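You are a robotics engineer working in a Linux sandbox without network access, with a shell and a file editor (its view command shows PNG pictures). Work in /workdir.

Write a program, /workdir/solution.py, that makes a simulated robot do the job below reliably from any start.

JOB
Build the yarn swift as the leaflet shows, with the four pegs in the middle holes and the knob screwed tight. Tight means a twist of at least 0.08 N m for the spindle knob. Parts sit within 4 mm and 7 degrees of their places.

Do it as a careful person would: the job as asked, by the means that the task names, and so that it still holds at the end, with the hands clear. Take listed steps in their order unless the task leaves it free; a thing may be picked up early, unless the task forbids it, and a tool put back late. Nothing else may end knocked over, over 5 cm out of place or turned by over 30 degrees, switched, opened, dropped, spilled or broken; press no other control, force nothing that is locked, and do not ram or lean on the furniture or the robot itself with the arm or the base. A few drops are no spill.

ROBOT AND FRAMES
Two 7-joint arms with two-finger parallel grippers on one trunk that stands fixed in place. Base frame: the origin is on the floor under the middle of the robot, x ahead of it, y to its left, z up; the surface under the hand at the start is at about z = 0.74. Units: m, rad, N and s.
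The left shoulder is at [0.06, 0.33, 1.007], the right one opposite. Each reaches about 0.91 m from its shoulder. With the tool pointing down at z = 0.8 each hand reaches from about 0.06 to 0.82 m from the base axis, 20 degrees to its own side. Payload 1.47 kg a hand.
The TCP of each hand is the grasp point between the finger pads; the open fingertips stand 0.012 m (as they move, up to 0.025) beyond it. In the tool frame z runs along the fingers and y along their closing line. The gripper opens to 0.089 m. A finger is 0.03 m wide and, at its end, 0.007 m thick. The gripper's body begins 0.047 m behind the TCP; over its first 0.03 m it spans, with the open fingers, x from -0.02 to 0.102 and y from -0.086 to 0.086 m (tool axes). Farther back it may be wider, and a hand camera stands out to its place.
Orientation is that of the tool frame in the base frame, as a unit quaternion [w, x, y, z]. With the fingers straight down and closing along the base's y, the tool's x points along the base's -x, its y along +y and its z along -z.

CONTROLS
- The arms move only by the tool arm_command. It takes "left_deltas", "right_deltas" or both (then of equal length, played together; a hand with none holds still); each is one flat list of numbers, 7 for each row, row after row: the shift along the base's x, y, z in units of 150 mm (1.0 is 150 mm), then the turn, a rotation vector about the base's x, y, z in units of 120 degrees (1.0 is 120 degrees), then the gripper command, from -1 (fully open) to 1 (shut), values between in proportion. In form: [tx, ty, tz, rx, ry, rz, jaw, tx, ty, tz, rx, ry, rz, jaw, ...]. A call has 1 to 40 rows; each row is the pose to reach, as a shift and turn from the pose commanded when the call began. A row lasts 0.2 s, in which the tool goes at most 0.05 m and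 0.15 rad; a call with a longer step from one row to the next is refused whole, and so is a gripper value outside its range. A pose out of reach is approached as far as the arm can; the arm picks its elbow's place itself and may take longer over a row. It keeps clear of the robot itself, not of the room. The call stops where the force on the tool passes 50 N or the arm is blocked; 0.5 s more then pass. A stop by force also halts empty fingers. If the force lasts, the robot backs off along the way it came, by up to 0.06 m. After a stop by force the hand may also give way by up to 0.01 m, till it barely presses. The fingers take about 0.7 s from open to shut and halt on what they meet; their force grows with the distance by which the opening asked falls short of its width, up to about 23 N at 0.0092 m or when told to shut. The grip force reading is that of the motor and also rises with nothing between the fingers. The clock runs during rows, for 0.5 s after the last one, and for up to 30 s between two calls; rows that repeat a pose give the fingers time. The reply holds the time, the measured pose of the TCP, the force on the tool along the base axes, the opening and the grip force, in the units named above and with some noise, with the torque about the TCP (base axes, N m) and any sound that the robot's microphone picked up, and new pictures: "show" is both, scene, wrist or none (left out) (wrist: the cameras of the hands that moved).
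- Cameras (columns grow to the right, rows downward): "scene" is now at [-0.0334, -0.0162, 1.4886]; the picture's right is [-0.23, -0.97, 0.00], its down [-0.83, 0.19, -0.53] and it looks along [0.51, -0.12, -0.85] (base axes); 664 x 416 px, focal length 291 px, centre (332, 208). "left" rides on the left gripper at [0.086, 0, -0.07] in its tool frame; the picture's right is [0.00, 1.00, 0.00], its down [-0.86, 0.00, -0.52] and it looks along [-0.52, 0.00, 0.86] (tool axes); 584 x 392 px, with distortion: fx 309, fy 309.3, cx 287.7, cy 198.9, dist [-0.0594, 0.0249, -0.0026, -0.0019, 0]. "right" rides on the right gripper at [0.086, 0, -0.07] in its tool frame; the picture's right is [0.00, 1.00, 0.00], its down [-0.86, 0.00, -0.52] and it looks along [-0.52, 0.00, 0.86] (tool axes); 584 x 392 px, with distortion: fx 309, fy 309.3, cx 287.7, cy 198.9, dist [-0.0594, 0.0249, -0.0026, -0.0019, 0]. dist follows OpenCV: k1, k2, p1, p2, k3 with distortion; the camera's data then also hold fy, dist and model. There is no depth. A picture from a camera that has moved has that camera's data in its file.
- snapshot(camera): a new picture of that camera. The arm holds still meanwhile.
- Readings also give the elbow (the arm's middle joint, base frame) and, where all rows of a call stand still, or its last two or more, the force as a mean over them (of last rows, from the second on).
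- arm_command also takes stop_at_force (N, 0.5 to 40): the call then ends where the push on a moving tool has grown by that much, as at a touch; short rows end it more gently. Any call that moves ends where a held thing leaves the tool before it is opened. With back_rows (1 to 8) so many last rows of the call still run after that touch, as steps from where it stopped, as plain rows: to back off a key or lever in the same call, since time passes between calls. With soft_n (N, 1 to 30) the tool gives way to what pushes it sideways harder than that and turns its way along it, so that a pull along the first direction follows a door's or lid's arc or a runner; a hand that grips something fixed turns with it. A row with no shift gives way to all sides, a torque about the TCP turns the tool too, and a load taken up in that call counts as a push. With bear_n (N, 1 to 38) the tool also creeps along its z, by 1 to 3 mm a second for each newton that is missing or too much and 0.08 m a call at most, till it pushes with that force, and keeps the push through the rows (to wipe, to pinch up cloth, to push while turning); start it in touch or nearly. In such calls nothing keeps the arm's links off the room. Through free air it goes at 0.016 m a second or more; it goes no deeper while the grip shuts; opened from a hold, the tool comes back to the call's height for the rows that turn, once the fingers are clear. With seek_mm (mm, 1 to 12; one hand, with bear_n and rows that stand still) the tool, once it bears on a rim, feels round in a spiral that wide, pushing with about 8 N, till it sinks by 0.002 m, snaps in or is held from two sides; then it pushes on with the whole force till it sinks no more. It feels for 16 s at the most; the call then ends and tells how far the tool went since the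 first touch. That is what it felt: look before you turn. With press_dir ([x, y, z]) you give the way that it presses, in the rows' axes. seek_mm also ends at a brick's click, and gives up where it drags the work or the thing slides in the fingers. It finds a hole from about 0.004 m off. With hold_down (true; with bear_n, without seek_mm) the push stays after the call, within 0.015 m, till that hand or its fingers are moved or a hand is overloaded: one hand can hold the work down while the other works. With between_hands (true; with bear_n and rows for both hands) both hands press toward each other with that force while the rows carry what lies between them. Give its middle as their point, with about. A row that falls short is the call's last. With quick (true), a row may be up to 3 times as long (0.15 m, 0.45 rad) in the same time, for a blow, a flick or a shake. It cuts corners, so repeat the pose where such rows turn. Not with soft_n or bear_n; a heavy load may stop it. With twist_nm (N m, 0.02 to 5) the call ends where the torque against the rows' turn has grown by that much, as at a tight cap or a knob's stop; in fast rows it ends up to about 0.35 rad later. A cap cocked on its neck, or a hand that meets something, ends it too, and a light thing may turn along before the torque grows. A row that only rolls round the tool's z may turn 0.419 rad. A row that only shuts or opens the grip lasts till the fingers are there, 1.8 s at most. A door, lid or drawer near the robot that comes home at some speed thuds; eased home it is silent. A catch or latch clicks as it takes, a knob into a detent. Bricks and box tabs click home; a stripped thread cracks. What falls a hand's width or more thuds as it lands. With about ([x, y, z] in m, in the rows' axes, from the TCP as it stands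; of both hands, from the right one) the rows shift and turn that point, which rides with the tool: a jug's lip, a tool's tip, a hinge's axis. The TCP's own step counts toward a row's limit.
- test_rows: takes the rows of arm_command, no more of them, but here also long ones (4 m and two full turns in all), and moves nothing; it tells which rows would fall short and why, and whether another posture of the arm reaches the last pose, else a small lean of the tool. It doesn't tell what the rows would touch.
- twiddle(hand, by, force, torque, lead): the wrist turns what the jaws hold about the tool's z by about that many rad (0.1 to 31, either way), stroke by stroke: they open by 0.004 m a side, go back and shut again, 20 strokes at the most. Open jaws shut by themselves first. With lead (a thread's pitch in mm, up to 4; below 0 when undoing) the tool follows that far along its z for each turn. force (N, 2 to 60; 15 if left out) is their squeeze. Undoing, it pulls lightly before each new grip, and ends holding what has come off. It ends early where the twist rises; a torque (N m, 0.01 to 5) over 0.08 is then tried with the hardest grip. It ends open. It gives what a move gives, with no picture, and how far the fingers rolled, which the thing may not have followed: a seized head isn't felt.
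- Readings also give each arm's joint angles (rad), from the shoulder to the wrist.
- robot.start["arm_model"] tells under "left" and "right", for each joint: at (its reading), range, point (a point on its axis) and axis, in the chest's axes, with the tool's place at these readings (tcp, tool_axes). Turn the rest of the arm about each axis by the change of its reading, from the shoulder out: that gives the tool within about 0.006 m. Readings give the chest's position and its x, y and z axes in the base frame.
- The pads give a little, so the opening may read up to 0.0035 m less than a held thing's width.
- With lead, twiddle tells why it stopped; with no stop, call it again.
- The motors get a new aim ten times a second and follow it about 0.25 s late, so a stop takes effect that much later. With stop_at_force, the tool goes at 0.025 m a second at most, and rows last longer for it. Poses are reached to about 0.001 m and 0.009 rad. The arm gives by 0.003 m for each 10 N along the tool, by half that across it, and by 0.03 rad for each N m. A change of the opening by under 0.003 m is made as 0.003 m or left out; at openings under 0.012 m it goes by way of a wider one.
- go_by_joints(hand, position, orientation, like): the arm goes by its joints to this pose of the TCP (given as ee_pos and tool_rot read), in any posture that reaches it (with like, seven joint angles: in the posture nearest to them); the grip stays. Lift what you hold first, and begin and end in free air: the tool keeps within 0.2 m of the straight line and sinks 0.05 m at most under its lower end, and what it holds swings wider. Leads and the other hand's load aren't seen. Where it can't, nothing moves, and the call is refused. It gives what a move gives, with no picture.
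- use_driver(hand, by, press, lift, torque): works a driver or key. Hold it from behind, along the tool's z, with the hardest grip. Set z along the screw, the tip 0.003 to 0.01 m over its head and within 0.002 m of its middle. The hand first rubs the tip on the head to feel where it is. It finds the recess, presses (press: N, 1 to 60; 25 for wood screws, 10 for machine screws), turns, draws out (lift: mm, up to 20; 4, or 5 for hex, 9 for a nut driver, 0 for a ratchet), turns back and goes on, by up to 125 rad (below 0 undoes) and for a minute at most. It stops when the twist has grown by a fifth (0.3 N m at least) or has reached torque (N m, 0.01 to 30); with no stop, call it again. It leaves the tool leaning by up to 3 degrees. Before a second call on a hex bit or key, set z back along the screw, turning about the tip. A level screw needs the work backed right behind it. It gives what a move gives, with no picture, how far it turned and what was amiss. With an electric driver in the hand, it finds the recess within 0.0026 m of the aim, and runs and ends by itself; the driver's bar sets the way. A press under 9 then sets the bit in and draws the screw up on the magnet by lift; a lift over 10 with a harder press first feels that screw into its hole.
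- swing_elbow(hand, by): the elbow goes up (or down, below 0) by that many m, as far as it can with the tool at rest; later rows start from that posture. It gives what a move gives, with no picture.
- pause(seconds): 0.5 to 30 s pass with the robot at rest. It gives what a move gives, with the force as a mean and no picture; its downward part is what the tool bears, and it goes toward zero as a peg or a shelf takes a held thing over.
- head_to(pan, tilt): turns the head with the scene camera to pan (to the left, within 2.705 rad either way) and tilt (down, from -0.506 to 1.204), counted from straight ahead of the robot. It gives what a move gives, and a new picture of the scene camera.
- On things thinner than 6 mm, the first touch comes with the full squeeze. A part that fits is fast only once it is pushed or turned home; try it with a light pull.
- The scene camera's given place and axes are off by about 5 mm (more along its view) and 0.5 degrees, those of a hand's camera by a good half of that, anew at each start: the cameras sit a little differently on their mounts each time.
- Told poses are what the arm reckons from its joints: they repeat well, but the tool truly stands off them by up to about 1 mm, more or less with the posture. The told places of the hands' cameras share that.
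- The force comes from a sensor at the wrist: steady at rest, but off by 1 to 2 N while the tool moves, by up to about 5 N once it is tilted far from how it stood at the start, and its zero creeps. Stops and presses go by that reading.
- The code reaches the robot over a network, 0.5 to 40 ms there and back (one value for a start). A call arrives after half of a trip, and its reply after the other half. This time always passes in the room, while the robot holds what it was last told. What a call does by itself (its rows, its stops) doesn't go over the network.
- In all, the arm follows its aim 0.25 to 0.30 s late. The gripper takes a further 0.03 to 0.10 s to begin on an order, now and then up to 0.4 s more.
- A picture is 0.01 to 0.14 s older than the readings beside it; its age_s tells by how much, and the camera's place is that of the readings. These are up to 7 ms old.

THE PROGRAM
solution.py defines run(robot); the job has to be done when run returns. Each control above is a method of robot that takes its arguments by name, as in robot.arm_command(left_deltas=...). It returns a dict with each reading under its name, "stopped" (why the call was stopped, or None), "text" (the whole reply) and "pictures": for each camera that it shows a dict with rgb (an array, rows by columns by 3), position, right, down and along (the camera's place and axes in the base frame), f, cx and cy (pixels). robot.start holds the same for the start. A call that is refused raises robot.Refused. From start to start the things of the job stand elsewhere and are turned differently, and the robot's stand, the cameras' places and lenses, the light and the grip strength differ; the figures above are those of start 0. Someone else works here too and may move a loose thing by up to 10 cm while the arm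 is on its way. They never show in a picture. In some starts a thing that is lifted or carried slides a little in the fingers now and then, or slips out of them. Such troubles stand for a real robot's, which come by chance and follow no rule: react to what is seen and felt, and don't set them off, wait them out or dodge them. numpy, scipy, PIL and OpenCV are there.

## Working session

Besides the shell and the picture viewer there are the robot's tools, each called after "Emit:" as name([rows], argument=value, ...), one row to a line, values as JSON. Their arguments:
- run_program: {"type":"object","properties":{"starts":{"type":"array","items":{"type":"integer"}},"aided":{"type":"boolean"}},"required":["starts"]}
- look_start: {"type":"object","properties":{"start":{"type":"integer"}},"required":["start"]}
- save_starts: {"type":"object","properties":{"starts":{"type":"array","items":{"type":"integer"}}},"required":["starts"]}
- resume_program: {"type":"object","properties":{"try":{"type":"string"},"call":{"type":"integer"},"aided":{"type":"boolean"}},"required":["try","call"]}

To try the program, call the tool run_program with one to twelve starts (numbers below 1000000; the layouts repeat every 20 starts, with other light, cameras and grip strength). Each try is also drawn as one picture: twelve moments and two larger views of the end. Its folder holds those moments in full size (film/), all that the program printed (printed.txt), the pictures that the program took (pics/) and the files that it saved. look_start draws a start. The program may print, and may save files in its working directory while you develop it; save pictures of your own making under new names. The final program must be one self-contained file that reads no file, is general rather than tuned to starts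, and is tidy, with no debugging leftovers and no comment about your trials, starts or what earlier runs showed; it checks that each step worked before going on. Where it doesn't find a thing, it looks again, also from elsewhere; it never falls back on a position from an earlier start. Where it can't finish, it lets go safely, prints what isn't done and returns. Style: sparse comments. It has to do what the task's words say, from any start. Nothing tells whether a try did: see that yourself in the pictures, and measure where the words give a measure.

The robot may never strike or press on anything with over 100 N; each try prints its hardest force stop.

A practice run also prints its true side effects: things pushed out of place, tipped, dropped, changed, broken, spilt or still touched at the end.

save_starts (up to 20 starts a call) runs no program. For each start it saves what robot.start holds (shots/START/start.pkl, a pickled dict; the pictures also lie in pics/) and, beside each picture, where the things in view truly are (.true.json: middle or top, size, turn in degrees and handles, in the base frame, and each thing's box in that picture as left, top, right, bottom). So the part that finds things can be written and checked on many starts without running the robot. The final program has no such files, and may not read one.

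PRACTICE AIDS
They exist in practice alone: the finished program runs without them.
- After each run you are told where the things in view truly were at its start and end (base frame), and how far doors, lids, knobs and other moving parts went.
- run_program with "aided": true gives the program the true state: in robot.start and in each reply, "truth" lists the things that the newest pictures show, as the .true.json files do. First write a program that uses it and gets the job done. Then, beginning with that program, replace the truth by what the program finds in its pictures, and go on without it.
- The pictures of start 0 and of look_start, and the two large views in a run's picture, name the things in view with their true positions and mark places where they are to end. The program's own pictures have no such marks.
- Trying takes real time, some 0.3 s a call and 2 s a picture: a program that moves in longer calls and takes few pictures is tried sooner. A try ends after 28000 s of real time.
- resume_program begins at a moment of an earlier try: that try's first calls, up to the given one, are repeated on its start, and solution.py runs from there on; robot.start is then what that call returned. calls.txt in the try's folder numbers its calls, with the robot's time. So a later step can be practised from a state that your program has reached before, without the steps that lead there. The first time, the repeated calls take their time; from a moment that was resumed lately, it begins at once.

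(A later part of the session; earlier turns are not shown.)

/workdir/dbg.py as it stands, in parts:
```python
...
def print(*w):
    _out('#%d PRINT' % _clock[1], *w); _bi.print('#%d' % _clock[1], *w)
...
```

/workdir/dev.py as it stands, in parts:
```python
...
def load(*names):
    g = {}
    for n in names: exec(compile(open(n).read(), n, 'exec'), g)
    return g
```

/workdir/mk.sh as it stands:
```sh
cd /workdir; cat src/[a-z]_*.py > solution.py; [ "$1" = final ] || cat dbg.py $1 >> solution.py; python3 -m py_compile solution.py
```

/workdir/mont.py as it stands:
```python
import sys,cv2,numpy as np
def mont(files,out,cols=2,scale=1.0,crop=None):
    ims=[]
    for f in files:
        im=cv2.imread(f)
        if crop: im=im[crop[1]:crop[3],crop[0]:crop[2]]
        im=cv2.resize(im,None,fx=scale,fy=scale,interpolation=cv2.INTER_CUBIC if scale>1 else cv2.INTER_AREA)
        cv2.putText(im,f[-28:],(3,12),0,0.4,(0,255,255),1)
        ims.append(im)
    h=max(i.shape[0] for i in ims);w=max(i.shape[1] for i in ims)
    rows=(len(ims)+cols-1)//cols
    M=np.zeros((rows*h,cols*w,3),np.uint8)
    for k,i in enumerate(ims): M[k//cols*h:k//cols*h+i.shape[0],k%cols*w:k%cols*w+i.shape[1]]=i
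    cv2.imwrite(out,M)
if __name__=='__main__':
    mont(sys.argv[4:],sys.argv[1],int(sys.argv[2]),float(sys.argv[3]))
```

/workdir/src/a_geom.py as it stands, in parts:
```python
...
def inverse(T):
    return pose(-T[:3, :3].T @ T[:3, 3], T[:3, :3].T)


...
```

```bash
            log('knob', (knob.T[:3, 3] - scene.seat('knob')[:3, 3]) * 1000, np.degrees(yaw_of(scene.built[0].T)), apart(target, hand.T) * 1000)
            if apart(target, hand.T) > 0.006:
                self.travel(hand, shifted(target, UP * 0.04))
                continue
            if hand.move(at_height(target, hand.T[2, 3]), target, step=0.004, stop_at_force=4):
                raise Trouble('the fingers met something at the knob')
            zero = hand.twist()
            hand.grip(0)
            twist = self.tighten(hand, zero) if self.stroke(hand) else 0.0
            knob.T = at_height(knob.T, max(knob.T[2, 3] - PITCH * STROKE / np.pi, scene.seat('knob')[2, 3]))
            hand.jaw = -0.05
            hand.move(shifted(hand.T, UP * 0.006), rest=2)
            if twist > 1.2 * TIGHT:
                self.release(hand)
                scene.built.remove(knob)
                self.confirm(hand, knob, lambda: scene.seat('knob'))
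                self.tight = True
                return
            hand.move(shifted(grasp(hand, STROKE), UP * 0.002))
        raise Trouble("the knob doesn't get tight")

    def plant(self):
        """Sets one more peg into a middle hole."""
        scene = self.scene
        vacant = scene.vacant(scene.holes())
        peg = min((peg for peg in scene.pegs if peg not in scene.built), key=lambda peg: (peg in scene.racked, peg.T[0, 3]))
        plan = self.pick(peg, [scene.holes()[k] for k in vacant])
        hand, hole = plan.hand, vacant[plan.goal]
        spin = inverse(scene.holes()[hole]) @ plan.place
        self.lower(hand, lambda: scene.holes()[hole] @ spin, scene.built[0], TENON + 0.017)
        self.release(hand)
        self.confirm(hand, peg, lambda: scene.holes()[hole] @ spin)

    def square_arms(self, miss):
        """Turns the arms on the spindle, to stand over the feet."""
        scene = self.scene
        options = []
        for arm in (scene.parts[name] for name in ARMS):
            for yaw in (0, np.pi):
                hold = inverse(flat(0, 0, 0, yaw) @ downward(0.062, 0, 0.003, 0) @ pose([0, 0, -finger_reach(ARM[1])]))
                poses = [arm.T @ flat(0, 0, 0, -a) @ inverse(hold) for a in (0, miss)]
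                options += [(self.planner.rate(hand, poses, arm).max() + apart(hand.T, arm.T), hand, arm, hold) for hand in self.hands]
        cost, hand, arm, hold = min(options, key=lambda option: option[0])
        if np.isinf(cost) or not self.reach_for(hand, arm, hold):
            raise Trouble("can't get at the arms")
        hand.grip(0)
        hold, start = inverse(hand.T) @ arm.T, arm.T
        count = int(abs(miss) / 0.03) + 1
        hand.follow([start @ flat(0, 0, 0, -miss * k / count) @ inverse(hold) for k in range(1, count + 1)], stop_at_force=8)
        Group([body for body in scene.built if body.name in (*ARMS, 'peg')], LYING).move(hand.T @ hold @ inverse(start))
        self.release(hand)

    def inspect(self):
        """Looks the whole swift over from two sides; whatever is amiss becomes a step to do again."""
        scene = self.scene
        centre = scene.built[0].T
        doubtful = [body for body in scene.built if body.name in ('peg', 'knob')]
        for k in range(3):
            view = self.look_at(centre[:3, 3], yaw=yaw_of(nearest_turn(centre, flat(0, 0, 0, np.pi), np.pi / 2)) + (0.3, -1.2, 1.2)[k], height=0.24)
            if not scene.spot_swift(view):
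                scene.lose(scene.built[0])
                raise Trouble('the swift is not where it was')
            for body in list(doubtful):
                seat = body.T
                if scene.seated(view, body, seat):
                    doubtful.remove(body)
                body.T = seat
            if k and not doubtful:
                break
        for body in doubtful:
            scene.built.remove(body)
            scene.lose(body)
            self.tight &= body.name != 'knob'
        miss = np.mean([wrap(yaw_of(scene.parts[arm].T) - yaw_of(scene.parts[foot].T), np.pi) for arm, foot in zip(ARMS, FEET)])
        log('inspect', len(doubtful), np.degrees(miss))
        if abs(miss) > 0.05:
            self.square_arms(miss)
        else:
            self.checked = not doubtful

    def steps(self):
        """What is left to do, in order, as (words, action)."""
        scene = self.scene
        if not scene.room:
            yield 'look over the table', self.survey
        for hand in self.hands:
            if not hand.calibrated:
                yield f'check the {hand.side} camera', lambda: self.calibrate(hand)
        for body in scene.lost:
            yield f'find the {body.name}', lambda: self.find(body)
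        if not scene.built:
            yield 'lay the spindle foot', self.lay_foot
        for name in list(SEATS)[1:]:
            if scene.parts[name] not in scene.built:
                yield f'put the {name} on', lambda: self.mount(name)
        if not self.tight:
            yield 'screw the knob tight', self.screw
        for peg in scene.pegs:
            if peg not in scene.built:
                yield 'set a peg', self.plant
        if not self.checked:
            yield 'check the swift', self.inspect

    def let_go(self):
        """Puts down whatever is held and takes the fingers clear."""
        scene = self.scene
        for hand in self.hands:
            body = hand.held
            if body:
                goals = [T for goal in self.planner.clearings(body, hand.T[:3, 3]) for T in spins(goal, body.name)]
                costs = self.planner.rate(hand, [T @ inverse(hand.hold) for T in goals], body) + 0.02 * np.arange(len(goals)) / len(goals)
                try:
                    self.set_down(hand, goals[costs.argmin()])
                except Trouble:
                    hand.move(at_height(hand.T, TABLE + 0.02), step=0.003, rest=0, stop_at_force=3)
                    scene.lose(body)
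            if hand.T[2, 3] < TABLE + 0.15 or hand.jaw == 1:
                self.release(hand)

    def build(self):
        setbacks = {}
        while step := next(self.steps(), None):
            words, action = step
            log('step', words)
            try:
                action()
            except (Trouble, self.robot.Refused) as trouble:
                print(f'{words}: {trouble}')
                self.let_go()
                key = words, len(self.scene.built)
                setbacks[key] = setbacks.get(key, 0) + 1
                if setbacks[key] > 4:
                    break
        for hand in self.hands:
            self.park(hand)
        left = [words for words, _ in self.steps()]
        print('Not done: ' + '; '.join(left) if left else 'The yarn swift is built.')


def run(robot):
    job = Job(robot)
    job.wake()
    job.build()
EOF
python3 - <<'EOF'
p='src/a_geom.py'; s=open(p).read()
s=s.replace('import cv2\n','from collections import namedtuple\n\nimport cv2\n'); open(p,'w').write(s)
p='src/e_hand.py'; s=open(p).read()
s=s.replace('''    def look(self):''','''    def twist(self):
        """The torque on the resting tool about the vertical."""
        return np.mean([self.note(self.robot.pause(seconds=0.5))[self.side + '_ft_torque'][2] for _ in range(3)])

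    def twisted(self):
        return max(abs(self.joints[2]), abs(self.joints[4])) > 0.6

    def look(self):''')
open(p,'w').write(s)
p='src/f_room.py'; s=open(p).read()
s=s.replace('''    def gaps(self''','''    def tour(self):
        """Places from which hand cameras see the whole table."""
        x = GRID_X[self.to_edge > 0].min()
        return [np.array([x + ahead, y, TABLE]) for y, ahead in ((0.3, 0.1), (0.3, 0.28), (0.05, 0.28), (0.05, 0.1),
                                                                  (-0.2, 0.1), (-0.2, 0.3), (-0.42, 0.3), (-0.42, 0.1))]

    def gaps(self''')
open(p,'w').write(s)
EOF
cat > dbg.py <<'EOF'


import pickle as _pk, os as _os, time as _time, builtins as _bi, traceback as _tb
np.set_printoptions(precision=2, suppress=True, linewidth=220)
_n = [0]
_clock = [0.0, 0]
_job = [None]
_logf = open('log.txt', 'w')
def _out(*w):
    _bi.print(*w, file=_logf, flush=True)
def print(*w):
    _out('#%d PRINT' % _clock[1], *w); _bi.print('#%d' % _clock[1], *w)
def _draw(view, bodies, others, k=2):
    im = cv2.resize(view.rgb[..., ::-1], None, fx=k, fy=k, interpolation=cv2.INTER_CUBIC)
    for b in bodies:
        p, px, n = view.edges(b, list(bodies) + list(others))
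        if len(p) == 0: continue
        o, c = view.search(px, n, 2.5)
        for q, oo, cc in zip(px, o, c):
            cv2.circle(im, tuple(np.round(((q + 0.5) * k - 0.5) * 16).astype(int)), 18, (0, 255, 0) if abs(oo) < 0.6 and cc > 6 else (0, 255, 255) if abs(oo) < 1.2 and cc > 6 else (0, 0, 255), -1, cv2.LINE_AA, 4)
    return im
def _state(job):
    sc = job.scene; all_ = [*sc.parts.values(), *sc.pegs]
    ix = lambda l: [all_.index(b) for b in l]
    return dict(T=[b.T for b in all_], built=ix(sc.built), racked=ix(sc.racked), lost=ix(sc.lost),
                room={k: (np.float16(v) if isinstance(v, np.ndarray) and v.ndim == 2 else v) for k, v in vars(sc.room).items()} if sc.room else None,
                job={k: v for k, v in vars(job).items() if isinstance(v, (bool, int, float, np.bool_))},
                hands=[dict(mount=h.mount.T, calibrated=h.calibrated, jaw=h.jaw, hold=h.hold, T=h.T, opening=h.opening, held=all_.index(h.held) if h.held else None) for h in job.hands])
def _restore(job, st):
    sc = job.scene; all_ = [*sc.parts.values(), *sc.pegs]
    for b, T in zip(all_, st['T']): b.T = T
    sc.built, sc.racked, sc.lost = ([all_[i] for i in st[k]] for k in ('built', 'racked', 'lost'))
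    if st['room']:
        sc.room = Room.__new__(Room); vars(sc.room).update({k: (np.float32(v) if isinstance(v, np.ndarray) else v) for k, v in st['room'].items()})
    vars(job).update(st['job'])
    for h, d in zip(job.hands, st['hands']):
        h.mount.T, h.calibrated, h.jaw, h.hold = d['mount'], d['calibrated'], d['jaw'], d['hold']
        h.held = None if d['held'] is None else all_[d['held']]
_states = {}
_rooms = {}
def _checkpoint():
    st = _state(_job[0]); key = id(_job[0].scene.room)
    if st['room']: st['room'] = _rooms.setdefault(key, (st['room'], _job[0].scene.room))[0]
    _states[_clock[1]] = st
def log(*w):
    if w[0] == 'track':
        _, view, bodies, others, (score, Ts) = w
        for b, T in zip(bodies, Ts): b.T = T
        _n[0] += 1
        _out('   [%d] track %s%s %.2f' % (_n[0], bodies[0].name, '+%d' % (len(bodies) - 1) if len(bodies) > 1 else '', score), bodies[0].T[:3, 3].round(4) * 1000, '%.1f' % np.degrees(yaw_of(bodies[0].T)))
        if score < 0.7 and not (len(bodies) == 1 and bodies[0] in _job[0].scene.built and bodies[0].name in BARS):
            cv2.imwrite('t%03d.jpg' % _n[0], _draw(view, bodies, others), [cv2.IMWRITE_JPEG_QUALITY, 80])
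        return
    if w[0] == 'step': _checkpoint()
    _out('#%d %.0fs' % (_clock[1], _clock[0]), *[round(float(x), 3) if isinstance(x, (float, np.floating)) else x for x in w])
class _Proxy:
    def __init__(s, r): s.__dict__['r'] = r
    def __getattr__(s, k):
        f = getattr(s.r, k)
        if k in ('start', 'Refused'): return f
        def g(**kw):
            out = f(**kw); _clock[1] += 1; _clock[0] = out.get('clock', _clock[0])
            extra = [l for l in out['text'].split('\n') if not l.startswith(('left', 'right', 'chest', 'head', 'clock', 'taken'))]
            extra = [l for l in extra if 'changed by as much' not in l and 'torque grew' not in l]
            if extra: _out('   !!', _clock[1], k, extra)
            if k == 'snapshot': _checkpoint()
            return out
        return g
_RESUME = None
def run(robot):
    t0 = _time.time()
    job = _job[0] = Job(_Proxy(robot))
    try:
        if _RESUME:
            _restore(job, _pk.load(open('/workdir/runs/%s/states.pkl' % _RESUME[0], 'rb'))[_RESUME[1]]); _clock[1] = _RESUME[1]
            for h in job.hands: h.note(robot.start)
            if '_resumed' in globals(): _resumed(job)
        else:
            job.wake()
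        job.build()
    finally:
        _pk.dump(_states, open('states.pkl', 'wb'))
        _out('wall %.0f s, cpu %.0f s' % (_time.time() - t0, _time.process_time()))
EOF
sh mk.sh; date
```

```text
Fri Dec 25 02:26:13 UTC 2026
```

Emit:
run_program(starts=[0,1])

```text
start 0: the program ran to its end; ended at 171 s after 82 calls; force stops 0; side effects: none; picture: runs/011_start0/film.png
truly, at the start (base frame, m): spindle foot middle [0.343, -0.015, 0.772], turned -15.0 degrees; cross foot middle [0.438, -0.274, 0.749], turned 23.0 degrees; spacer ring middle [0.284, -0.358, 0.75], turned -82.0 degrees; swift arm middle [0.4, 0.077, 0.748], turned 3.0 degrees; swift arm middle [0.407, 0.173, 0.748], turned 3.0 degrees; yarn peg middle [0.467, -0.385, 0.792], turned -81.0 degrees; yarn peg middle [0.476, -0.441, 0.792], turned -81.0 degrees; yarn peg middle [0.523, -0.377, 0.792], turned -81.0 degrees; yarn peg middle [0.532, -0.432, 0.792], turned -81.0 degrees; spindle knob middle [0.353, -0.403, 0.751], turned 127.0 degrees; leaflet middle [0.686, -0.146, 0.873], turned -88.0 degrees; pen blank middle [0.373, -0.527, 0.762], turned -90.0 degrees; pen blank middle [0.373, -0.583, 0.762], turned -90.0 degrees; pen rest middle [0.404, -0.555, 0.75], turned -90.0 degrees; peg holder middle [0.499, -0.409, 0.751], turned -81.0 degrees; end knob middle [0.304, -0.695, 0.747], turned -90.0 degrees
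truly, at the end (base frame, m): 
#63 put the cross foot on: the cross foot doesn't sit right
#75 put the cross foot on: the left arm didn't get there
#77 put the cross foot on: the left arm didn't get there
#79 put the cross foot on: the left arm didn't get there
#81 put the cross foot on: the left arm didn't get there
#82 Not done: put the cross foot on; put the ring on; put the lower arm on; put the upper arm on; put the knob on; screw the knob tight; set a peg; set a peg; set a peg; set a peg; check the swift

start 1: the program ran to its end; ended at 348 s after 161 calls; force stops 0; side effects: none; picture: runs/011_start1/film.png
truly, at the start (base frame, m): 
truly, at the end (base frame, m): spindle foot middle [0.502, -0.002, 0.772], turned 0.0 degrees; cross foot middle [0.501, -0.002, 0.749], turned 90.0 degrees; spacer ring middle [0.661, 0.139, 0.75], turned 78.0 degrees; swift arm middle [0.539, 0.224, 0.748], turned 3.0 degrees; swift arm middle [0.522, 0.341, 0.748], turned 16.0 degrees; yarn peg middle [0.591, -0.185, 0.792], turned -89.0 degrees; yarn peg middle [0.593, -0.241, 0.792], turned -89.0 degrees; yarn peg middle [0.647, -0.184, 0.792], turned -89.0 degrees; yarn peg middle [0.649, -0.24, 0.792], turned -89.0 degrees; spindle knob middle [0.398, -0.224, 0.751], turned -39.0 degrees; pen blank middle [0.523, -0.383, 0.762], turned -90.0 degrees; pen block middle [0.584, -0.525, 0.759], turned -90.0 degrees; pen blank middle [0.523, -0.327, 0.762], turned -90.0 degrees; pen rest middle [0.554, -0.355, 0.75], turned -90.0 degrees
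#90 put the ring on: the spindle foot is not where it was
#138 put the ring on: the left arm didn't get there
#154 put the ring on: the left arm didn't get there
#157 put the ring on: the left arm didn't get there
#160 put the ring on: the left arm didn't get there
#161 Not done: put the ring on; put the lower arm on; put the upper arm on; put the knob on; screw the knob tight; set a peg; set a peg; set a peg; set a peg; check the swift
```

```bash
cd /workdir; for r in 011_start0 011_start1; do grep -v "track.* 0\.[89]\| site " runs/$r/log.txt | cut -c1-260 | head -60; echo; done
```

```text
#4 12s step look over the table
#5 13s step check the left camera
   [1] track lower arm 0.18 [404.8  85.6 739.6] 3.0
   [3] track lower arm 0.39 [403.1  80.9 740.3] 2.0
   [5] track lower arm 0.32 [402.   77.4 738.5] 3.1
#11 32s cal [ 4.43 -1.9  -4.3 ] [ 0.17  0.13 -0.07] [0.97 0.98 0.89]
   [7] track upper arm 0.22 [406.2 179.6 739.8] 3.5
   [9] track spindle foot 0.08 [344.9  -8.6 740.1] 165.0
   [10] track spindle foot 0.78 [341.8 -15.8 739.3] 165.5
   [15] track holder+4 0.00 [ 494.6 -408.3  741.7] 9.4
   [16] track holder+4 0.00 [ 494.6 -408.3  741.7] 9.4
#11 32s step check the right camera
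#18 51s cal [-0.22 -0.35 -2.33] [ 0.   -0.01 -0.01] [0.95 0.93 0.95]
   [23] track ring 0.12 [ 281.8 -342.1  739.8] -0.0
   [25] track knob 0.08 [ 346.6 -394.7  740.2] 0.0
   [27] track holder+4 0.19 [ 494.6 -390.7  739.4] 4.3
   [28] track holder+4 0.21 [ 497.7 -386.2  740. ] 2.2
#18 51s step lay the spindle foot
#18 51s plan spindle foot 0.029 left [ 0.3  -0.01  0.77] 2.889 0.001
   [36] track spindle foot 0.51 [341.2 -15.1 739.9] 165.5
   [37] track spindle foot 0.67 [341.8 -15.8 764.7] 165.6
   [38] track spindle foot 0.75 [341.9 -15.9 764.5] 165.6
#30 74s hold spindle foot 0.667 [38.3   0.12 27.6 ] [ 0.13 -0.08  0.17]
#32 78s hold spindle foot 0.824 [38.36  0.08 27.4 ] [-0.05  0.2  -0.11]
#38 87s step put the cross foot on
#38 87s plan cross foot 0.43 right [ 0.4  -0.29  0.77] -2.734 0.0
#50 108s hold cross foot 0.919 [39.01  1.11 27.04] [0.04 0.02 0.31]
#52 110s hold cross foot 0.919 [39.09  0.81 26.99] [0.02 0.04 0.05]
#52 110s miss [-0.36  0.42 24.67] [-0.08 -0.11 -0.13]
#54 112s hold cross foot 0.919 [38.98  0.31 27.12] [ 0.05 -0.09 -0.07]
#54 112s miss [ 0.3  -0.19  0.35] [-0.15 -0.05  0.33]
#57 123s lowered 0.35 [-0.2 -0.3  0.2] True
   [58] track spindle foot 0.29 [341.5 -82.4 739.5] 129.5
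#61 128s seated cross foot [-1.56 -0.02 -6.11] 0.0 0.724
   [60] track spindle foot 0.52 [342.1 -81.8 739.4] 129.5
   [61] track spindle foot 0.55 [342.  -81.8 739.3] 129.4
   [62] track spindle foot 0.52 [342.1 -81.8 739.4] 129.5
#63 PRINT put the cross foot on: the cross foot doesn't sit right
#63 131s step find the cross foot
   [63] track cross foot 0.51 [345.6 -78.7 733.1] 43.1
   [64] track cross foot 0.51 [345.6 -78.7 733.1] 43.1
   [65] track cross foot 0.59 [345.3 -77.7 733.1] 41.8
   [66] track cross foot 0.59 [345.3 -77.7 733.1] 41.8
#73 153s step put the cross foot on
#73 153s plan cross foot 0.584 left [ 0.39 -0.05  0.77] 0.747 0.0
#75 PRINT put the cross foot on: the left arm didn't get there
#75 160s step put the cross foot on
#75 160s plan cross foot 0.584 left [ 0.39 -0.05  0.77] 0.747 0.0
#77 PRINT put the cross foot on: the left arm didn't get there
#77 162s step put the cross foot on
#77 162s plan cross foot 0.584 left [ 0.39 -0.05  0.77] 0.747 0.0
#79 PRINT put the cross foot on: the left arm didn't get there
#79 164s step put the cross foot on
#79 164s plan cross foot 0.584 left [ 0.39 -0.05  0.77] 0.747 0.0
#81 PRINT put the cross foot on: the left arm didn't get there
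#82 PRINT Not done: put the cross foot on; put the ring on; put the lower arm on; put the upper arm on; put the knob on; screw the knob tight; set a peg; set a peg; set a peg; set a peg; check the swift
wall 209 s, cpu 18 s

#4 10s step look over the table
#5 11s step check the left camera
   [1] track upper arm 0.32 [513.  336.  740.4] 15.5
#11 28s cal [0.69 1.41 1.75] [-0.11  0.01 -0.05] [0.98 0.97 0.98]
#11 28s step check the right camera
#18 45s cal [-0.55  1.55  1.77] [-0.17  0.21  0.15] [0.95 0.92 0.95]
#18 45s step lay the spindle foot
#18 45s plan spindle foot 0.041 right [0.59 0.02 0.77] -1.868 0.001
   [22] track knob 0.00 [ 396.6 -224.7  740.2] 0.0
   [23] track knob 0.30 [ 553.6 -337.3  738.8] -0.0
   [25] track spindle foot 0.00 [597.3  53.7 739.6] 73.1
   [26] track spindle foot 0.47 [632.3 -23.2 739.6] 70.1
#25 66s plan spindle foot 0.041 right [0.59 0.02 0.77] -1.867 0.0
   [27] track spindle foot 0.00 [597.   53.8 739.6] 73.0
   [30] track knob 0.00 [ 396.6 -224.7  740.2] 0.0
   [31] track knob 0.38 [ 531.5 -352.4  739.9] -0.0
#28 70s plan spindle foot 0.067 left [0.68 0.1  0.77] 1.223 0.001
   [36] track spindle foot 0.78 [664.4  64.9 739.6] 70.1
#40 92s hold spindle foot 0.857 [38.23 -0.24 27.41] [0.16 0.06 0.  ]
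   [39] track spindle foot 0.73 [501.2  -0.5 768.3] 180.0
#42 97s hold spindle foot 0.733 [38.92 -0.46 29.29] [-0.17 -2.    0.09]
#48 107s step put the cross foot on
#48 107s plan cross foot 0.461 right [ 0.5  -0.12  0.77] -3.068 0.001
#61 129s hold cross foot 0.919 [39.08 -0.2  27.06] [-0.13  0.02  0.06]
   [49] track cross foot 0.71 [499.6   1.1 822.5] 90.7
#63 134s hold cross foot 0.84 [38.35 -0.59 31.27] [ 0.1   3.51 -0.14]
#63 134s miss [ 0.26  0.63 19.66] [-4.01 -0.16  0.01]
#65 136s hold cross foot 0.842 [38.65 -0.65 31.12] [0.03 0.11 0.08]
#65 136s miss [0.9  0.21 0.41] [-0.1  -0.14  0.01]
#68 147s lowered 0.08 [-0.4  0.5  0. ] True
#72 152s seated cross foot [-0.07  0.34 -0.87] 0.0 -0.406
   [59] track knob 0.00 [ 396.2 -224.8  740.2] 0.0
   [60] track knob 0.30 [ 527.9 -337.2  738.5] -0.0
#72 152s step put the ring on
#72 152s plan ring 0.399 right [0.41 0.15 0.77] -2.094 0.001
   [63] track knob 0.00 [ 396.2 -224.8  740.2] 0.0
   [64] track knob 0.00 [ 396.2 -224.8  740.2] 0.0
#84 174s hold ring 0.951 [ 0.46 -0.97 26.49] [ 0.21 -0.09  0.  ]
#86 177s hold ring 0.92 [ 0.44 -0.22 26.16] [-0.06 -0.07 -0.  ]
   [70] track spindle foot 0.00 [499.3  -2.2 740.1] -179.0
   [71] track cross foot 0.20 [498.9  -2.3 739.3] 87.5
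#86 177s miss [ 1.35 -1.5  24.49] [ 0.47 -0.22 -0.13]
#88 179s hold ring 0.952 [ 0.46 -0.33 26.25] [ 0.12 -0.06  0.  ]
   [73] track spindle foot+1 0.24 [498.3   1.  738.3] -179.6
   [75] track spindle foot+1 0.44 [498.8   0.1 739.2] -179.6
   [76] track spindle foot+1 0.41 [499.3  -2.2 738.5] -179.7
   [77] track spindle foot+1 0.41 [499.3  -2.2 738.5] -179.7
   [78] track spindle foot+1 0.41 [499.3  -2.2 738.5] -179.7
#90 PRINT put the ring on: the spindle foot is not where it was
#92 187s hold ring 0.921 [ 0.2  -0.21 26.13] [ 0.01 -0.    0.  ]
#97 196s step find the spindle foot
   [80] track spindle foot+1 0.40 [500.8  -2.3 739.9] -179.6
   [81] track spindle foot+1 0.49 [500.7  -2.2 739.9] -179.6
   [82] track spindle foot+1 0.47 [500.4  -2.6 739.2] -179.6
   [83] track spindle foot+1 0.43 [500.8  -2.2 739.9] -179.6
   [84] track spindle foot+1 0.51 [500.7  -2.1 739.9] -179.6
   [85] track spindle foot+1 0.47 [500.4  -2.4 739.4] -179.7
   [86] track spindle foot+1 0.44 [499.8  -2.7 738.6] -179.5
   [87] track spindle foot+1 0.46 [499.8  -2.7 738.5] -179.5
   [88] track spindle foot+1 0.48 [499.6  -2.7 738.3] -179.6
```

```bash
cd /workdir && grep "\[5[0-9]\]" runs/011_start0/log.txt; grep "\[5[0-9]\]\|\[6[5-9]\]\|\[7[0-4]\]" runs/011_start1/log.txt; python3 mont.py v/a.png 2 0.7 runs/011_start0/t058.jpg runs/011_start0/t060.jpg runs/011_start1/t073.jpg runs/011_start1/t081.jpg
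```

```text
   [50] track cross foot 0.92 [341.4 -82.1 823.9] 40.1
   [51] track spindle foot 0.93 [341.8 -82.5 740.2] 130.2
   [52] track spindle foot 0.93 [341.8 -82.5 740.2] 130.2
   [53] track cross foot 0.92 [341.9 -82.6 799.3] 40.5
   [54] track spindle foot 0.93 [341.7 -82.4 740. ] 130.2
   [55] track spindle foot 0.93 [341.6 -82.4 740. ] 130.2
   [56] track spindle foot 0.80 [341.7 -82.3 739.5] 130.0
   [57] track spindle foot 0.83 [341.7 -82.3 739.5] 130.0
   [58] track spindle foot 0.29 [341.5 -82.4 739.5] 129.5
   [59] track cross foot 0.86 [340.5 -83.3 733.4] 40.7
   [50] track cross foot 0.84 [500.4  -1.5 818.9] 90.1
   [51] track spindle foot 0.93 [500.1  -2.1 740.2] -179.9
   [52] track spindle foot 0.93 [500.1  -2.1 740.2] -179.9
   [53] track cross foot 0.84 [501.1  -1.8 799.7] 90.1
   [54] track spindle foot 0.92 [500.2  -2.  740.3] -179.9
   [55] track spindle foot 0.92 [500.2  -2.  740.3] -179.9
   [56] track spindle foot 0.95 [500.7  -2.9 740. ] -179.8
   [57] track spindle foot 0.95 [500.7  -2.9 740. ] -179.8
   [58] track cross foot 0.88 [500.3  -3.  739.1] 89.8
   [59] track knob 0.00 [ 396.2 -224.8  740.2] 0.0
   [65] track ring 0.95 [406.5 142.8 740.7] -0.0
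   [66] track ring 0.96 [406.8 143.  741.7] -0.0
   [67] track ring 0.95 [406.2 143.3 767.1] 0.0
   [68] track ring 0.92 [500.8  -3.7 832.9] -44.9
   [69] track spindle foot+1 0.94 [499.4  -2.2 740.1] -179.7
   [70] track spindle foot 0.00 [499.3  -2.2 740.1] -179.0
   [71] track cross foot 0.20 [498.9  -2.3 739.3] 87.5
   [72] track ring 0.95 [499.8  -2.3 809. ] -44.9
   [73] track spindle foot+1 0.24 [498.3   1.  738.3] -179.6
   [74] track spindle foot+1 0.34 [498.4   0.8 738.3] -179.6[ WARN:0@0.008] global loadsave.cpp:275 findDecoder imread_('runs/011_start0/t058.jpg'): can't open/read file: check file path/integrity
Traceback (most recent call last):
  File "/workdir/mont.py", line 16, in <module>
    mont(sys.argv[4:],sys.argv[1],int(sys.argv[2]),float(sys.argv[3]))
    ~~~~^^^^^^^^^^^^^^^^^^^^^^^^^^^^^^^^^^^^^^^^^^^^^^^^^^^^^^^^^^^^^^
  File "/workdir/mont.py", line 7, in mont
    im=cv2.resize(im,None,fx=scale,fy=scale,interpolation=cv2.INTER_CUBIC if scale>1 else cv2.INTER_AREA)
cv2.error: OpenCV(4.12.0) /io/opencv/modules/imgproc/src/resize.cpp:4208: error: (-215:Assertion failed) !ssize.empty() in function 'resize'
```

View /workdir/v/a.png

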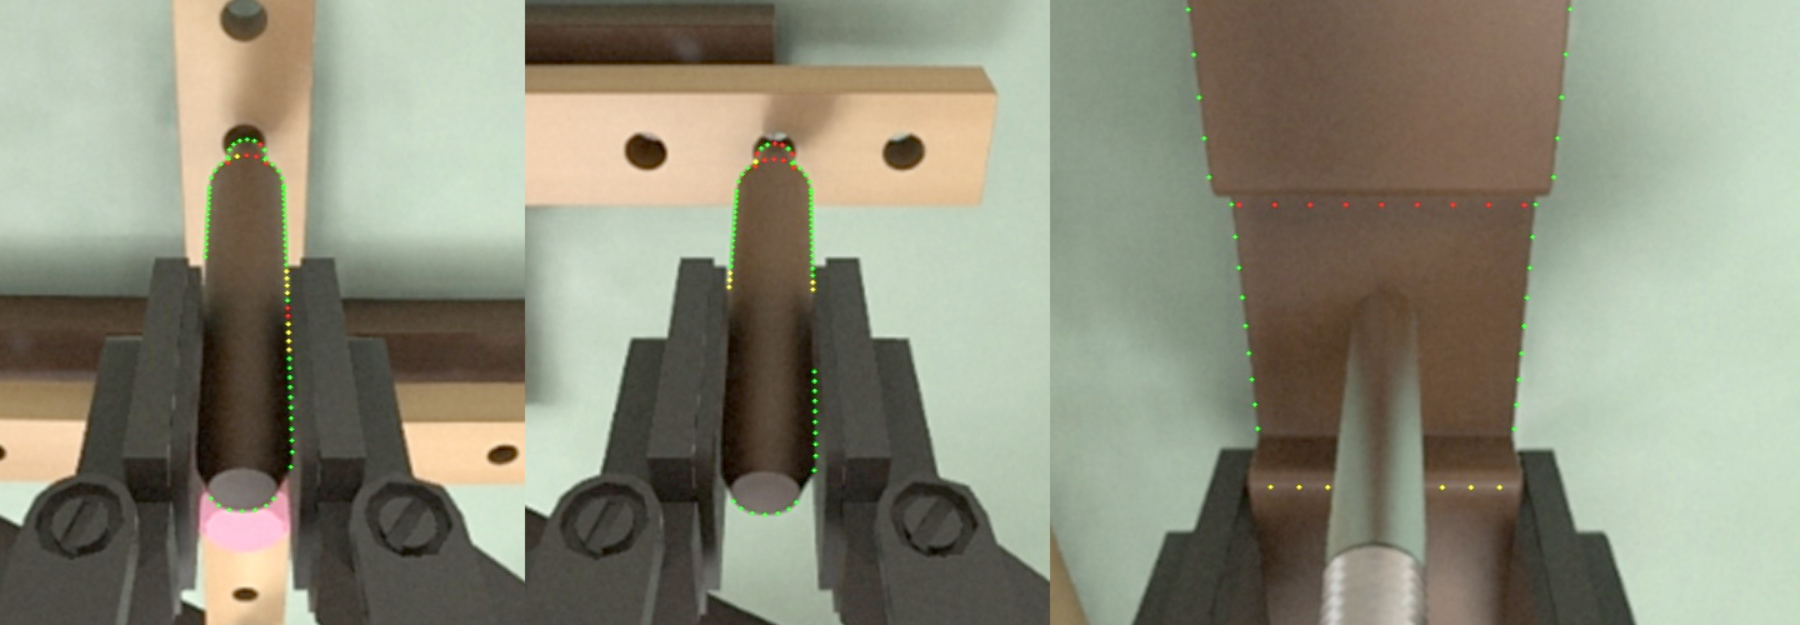

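```bash
cd /workdir && python3 - <<'EOF'
import pickle,numpy as np
np.set_printoptions(precision=3,suppress=False,linewidth=200)
for r in ('011_start0','011_start1'):
    S=pickle.load(open('runs/%s/states.pkl'%r,'rb'))
    print([(k,'%.0e'%np.abs(s['T'][0][:3,:3]@s['T'][0][:3,:3].T-np.eye(3)).max()) for k,s in S.items() if k<95][::2])
EOF
sed -i 's/    return pose(-T\[:3, :3\].T @ T\[:3, 3\], T\[:3, :3\].T)/    return np.linalg.inv(T)/' src/a_geom.py; grep -n -A1 "def inverse" src/a_geom.py; sh mk.sh; nproc
```

```text
[(4, '0e+00'), (7, '1e-16'), (11, '2e-12'), (16, '2e-12'), (22, '2e-10'), (27, '2e-08'), (32, '1e-07'), (42, '4e-06'), (47, '4e-06'), (52, '4e-06'), (61, '3e-03'), (65, '3e-02'), (71, '3e-02'), (75, '3e-02'), (79, '3e-02')]
[(4, '0e+00'), (7, '2e-17'), (11, '4e-14'), (16, '4e-14'), (23, '3e-13'), (28, '3e-12'), (34, '2e-10'), (40, '4e-09'), (48, '3e-07'), (55, '3e-07'), (61, '3e-07'), (65, '9e-06'), (76, '6e-03'), (81, '6e-03'), (86, '6e-03'), (90, '6e-02')]
39:def inverse(T):
40-    return np.linalg.inv(T)
2
```

Emit:
run_program(starts=[0,1,2,3])

```text
start 0: the program ran to its end; ended at 817 s after 441 calls; force stops 0; side effects: none; picture: runs/012_start0/film.png
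truly, at the start (base frame, m): spindle foot middle [0.343, -0.015, 0.772], turned -15.0 degrees; cross foot middle [0.438, -0.274, 0.749], turned 23.0 degrees; spacer ring middle [0.284, -0.358, 0.75], turned -82.0 degrees; swift arm middle [0.4, 0.077, 0.748], turned 3.0 degrees; swift arm middle [0.407, 0.173, 0.748], turned 3.0 degrees; yarn peg middle [0.467, -0.385, 0.792], turned -81.0 degrees; yarn peg middle [0.476, -0.441, 0.792], turned -81.0 degrees; yarn peg middle [0.523, -0.377, 0.792], turned -81.0 degrees; yarn peg middle [0.532, -0.432, 0.792], turned -81.0 degrees; spindle knob middle [0.353, -0.403, 0.751], turned 127.0 degrees; leaflet middle [0.686, -0.146, 0.873], turned -88.0 degrees; pen blank middle [0.373, -0.527, 0.762], turned -90.0 degrees; pen blank middle [0.373, -0.583, 0.762], turned -90.0 degrees; pen rest middle [0.404, -0.555, 0.75], turned -90.0 degrees; peg holder middle [0.499, -0.409, 0.751], turned -81.0 degrees; end knob middle [0.304, -0.695, 0.747], turned -90.0 degrees
truly, at the end (base frame, m): spindle foot middle [0.347, -0.079, 0.772], turned -57.0 degrees; cross foot middle [0.347, -0.079, 0.749], turned 34.0 degrees; spacer ring middle [0.346, -0.08, 0.768], turned -50.0 degrees; swift arm middle [0.346, -0.08, 0.786], turned -57.0 degrees; swift arm middle [0.346, -0.08, 0.786], turned 34.0 degrees; yarn peg middle [0.287, 0.013, 0.824], turned -26.0 degrees; yarn peg middle [0.405, -0.172, 0.824], turned -27.0 degrees; yarn peg middle [0.437, -0.018, 0.824], turned -41.0 degrees; yarn peg middle [0.255, -0.142, 0.824], turned -26.0 degrees; spindle knob middle [0.347, -0.079, 0.806], turned -156.0 degrees; pen blank middle [0.373, -0.527, 0.762], turned -90.0 degrees; pen blank middle [0.373, -0.583, 0.762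], turned -90.0 degrees; pen rest middle [0.404, -0.555, 0.75], turned -90.0 degrees; peg holder middle [0.5, -0.409, 0.751], turned -81.0 degrees; end knob middle [0.304, -0.695, 0.747], turned -90.0 degrees; pen block middle [0.434, -0.725, 0.759], turned -90.0 degrees
#215 screw the knob tight: row 1 steps farther than a row can; nothing moved
#226 screw the knob tight: row 1 steps farther than a row can; nothing moved
#259 screw the knob tight: row 1 steps farther than a row can; nothing moved
#396 check the swift: the swift is not where it was
#404 find the spindle foot: the left arm didn't get there
#412 find the spindle foot: the left arm didn't get there
#420 find the spindle foot: the left arm didn't get there
#428 find the spindle foot: the left arm didn't get there
#437 find the spindle foot: the left arm didn't get there
#438 Not done: find the spindle foot; find the cross foot; find the ring; find the lower arm; find the upper arm; find the knob; find the peg; find the peg; find the peg; find the peg; check the swift

start 1: the program ran to its end; ended at 466 s after 257 calls; force stops 0; side effects: none; picture: runs/012_start1/film.png
truly, at the start (base frame, m): 
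truly, at the end (base frame, m): spindle foot middle [0.504, 0.0, 0.772], turned 180.0 degrees; cross foot middle [0.504, 0.001, 0.749], turned 90.0 degrees; spacer ring middle [0.504, 0.0, 0.768], turned 79.0 degrees; swift arm middle [0.504, 0.0, 0.786], turned 1.0 degrees; swift arm middle [0.504, 0.0, 0.786], turned -89.0 degrees; yarn peg middle [0.591, -0.185, 0.792], turned -89.0 degrees; yarn peg middle [0.593, -0.241, 0.792], turned -89.0 degrees; yarn peg middle [0.647, -0.184, 0.792], turned -89.0 degrees; yarn peg middle [0.649, -0.24, 0.792], turned -89.0 degrees; spindle knob middle [0.504, 0.0, 0.808], turned 19.0 degrees; pen blank middle [0.523, -0.383, 0.762], turned -90.0 degrees; pen block middle [0.584, -0.525, 0.759], turned -90.0 degrees; pen blank middle [0.523, -0.327, 0.762], turned -90.0 degrees; pen rest middle [0.554, -0.355, 0.75], turned -90.0 degrees
#32 lay the spindle foot: the spindle foot slipped out of the fingers
#172 screw the knob tight: row 1 steps farther than a row can; nothing moved
#183 screw the knob tight: row 1 steps farther than a row can; nothing moved
#194 screw the knob tight: row 1 steps farther than a row can; nothing moved
#216 screw the knob tight: row 1 steps farther than a row can; nothing moved
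#249 screw the knob tight: row 1 steps farther than a row can; nothing moved
#252 Not done: screw the knob tight; set a peg; set a peg; set a peg; set a peg; check the swift

start 2: the program ran to its end; ended at 462 s after 266 calls; force stops 0; side effects: none; picture: runs/012_start2/film.png
truly, at the start (base frame, m): spindle foot middle [0.592, 0.22, 0.772], turned 144.0 degrees; cross foot middle [0.496, -0.085, 0.749], turned -6.0 degrees; spacer ring middle [0.546, -0.171, 0.75], turned 118.0 degrees; swift arm middle [0.409, 0.148, 0.748], turned 102.0 degrees; swift arm middle [0.565, 0.365, 0.748], turned -4.0 degrees; yarn peg middle [0.645, -0.118, 0.792], turned -91.0 degrees; yarn peg middle [0.644, -0.174, 0.792], turned -91.0 degrees; yarn peg middle [0.701, -0.119, 0.792], turned -91.0 degrees; yarn peg middle [0.7, -0.175, 0.792], turned -91.0 degrees; spindle knob middle [0.424, -0.214, 0.751], turned 85.0 degrees; pen blank middle [0.523, -0.327, 0.762], turned -90.0 degrees; pen rest middle [0.554, -0.355, 0.75], turned -90.0 degrees; pen blank middle [0.523, -0.383, 0.762], turned -90.0 degrees; peg holder middle [0.672, -0.147, 0.751], turned -91.0 degrees; end knob middle [0.454, -0.495, 0.747], turned -90.0 degrees
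truly, at the end (base frame, m): spindle foot middle [0.59, 0.072, 0.772], turned -138.0 degrees; cross foot middle [0.59, 0.072, 0.749], turned -46.0 degrees; spacer ring middle [0.589, 0.073, 0.768], turned 87.0 degrees; swift arm middle [0.589, 0.072, 0.786], turned 43.0 degrees; swift arm middle [0.589, 0.073, 0.786], turned -47.0 degrees; yarn peg middle [0.645, -0.118, 0.792], turned -91.0 degrees; yarn peg middle [0.644, -0.174, 0.792], turned -91.0 degrees; yarn peg middle [0.701, -0.119, 0.792], turned -91.0 degrees; yarn peg middle [0.7, -0.175, 0.792], turned -91.0 degrees; spindle knob middle [0.59, 0.072, 0.808], turned -162.0 degrees; pen blank middle [0.523, -0.383, 0.762], turned -90.0 degrees; pen block middle [0.584, -0.525, 0.759], turned -90.0 degrees; pen blank middle [0.523, -0.327, 0.762], turned -90.0 degrees; pen rest middle [0.554, -0.355, 0.75], turned -90.0 degrees
#170 screw the knob tight: row 1 steps farther than a row can; nothing moved
#214 screw the knob tight: row 1 steps farther than a row can; nothing moved
#225 screw the knob tight: row 1 steps farther than a row can; nothing moved
#247 screw the knob tight: row 1 steps farther than a row can; nothing moved
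#258 screw the knob tight: row 1 steps farther than a row can; nothing moved
#261 Not done: screw the knob tight; set a peg; set a peg; set a peg; set a peg; check the swift

start 3: the program ran to its end; ended at 449 s after 246 calls; force stops 0; side effects: none; picture: runs/012_start3/film.png
truly, at the start (base frame, m): 
truly, at the end (base frame, m): spindle foot middle [0.446, -0.027, 0.772], turned -142.0 degrees; cross foot middle [0.446, -0.027, 0.749], turned -52.0 degrees; spacer ring middle [0.446, -0.027, 0.768], turned -49.0 degrees; swift arm middle [0.446, -0.027, 0.786], turned 38.0 degrees; swift arm middle [0.446, -0.028, 0.786], turned -52.0 degrees; yarn peg middle [0.482, -0.284, 0.792], turned -77.0 degrees; yarn peg middle [0.494, -0.339, 0.792], turned -77.0 degrees; yarn peg middle [0.536, -0.272, 0.792], turned -77.0 degrees; yarn peg middle [0.549, -0.327, 0.792], turned -77.0 degrees; spindle knob middle [0.446, -0.027, 0.81], turned 17.0 degrees; pen blank middle [0.423, -0.483, 0.762], turned -90.0 degrees; end knob middle [0.354, -0.595, 0.747], turned -90.0 degrees; pen blank middle [0.423, -0.427, 0.762], turned -90.0 degrees; pen rest middle [0.454, -0.455, 0.75], turned -90.0 degrees; end knob middle [0.354, -0.655, 0.747], turned -90.0 degrees; pen block middle [0.484, -0.625, 0.759], turned -90.0 degrees
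#172 screw the knob tight: row 1 steps farther than a row can; nothing moved
#183 screw the knob tight: row 1 steps farther than a row can; nothing moved
#194 screw the knob tight: row 1 steps farther than a row can; nothing moved
#227 screw the knob tight: row 1 steps farther than a row can; nothing moved
#238 screw the knob tight: row 1 steps farther than a row can; nothing moved
#241 Not done: screw the knob tight; set a peg; set a peg; set a peg; set a peg; check the swift
```

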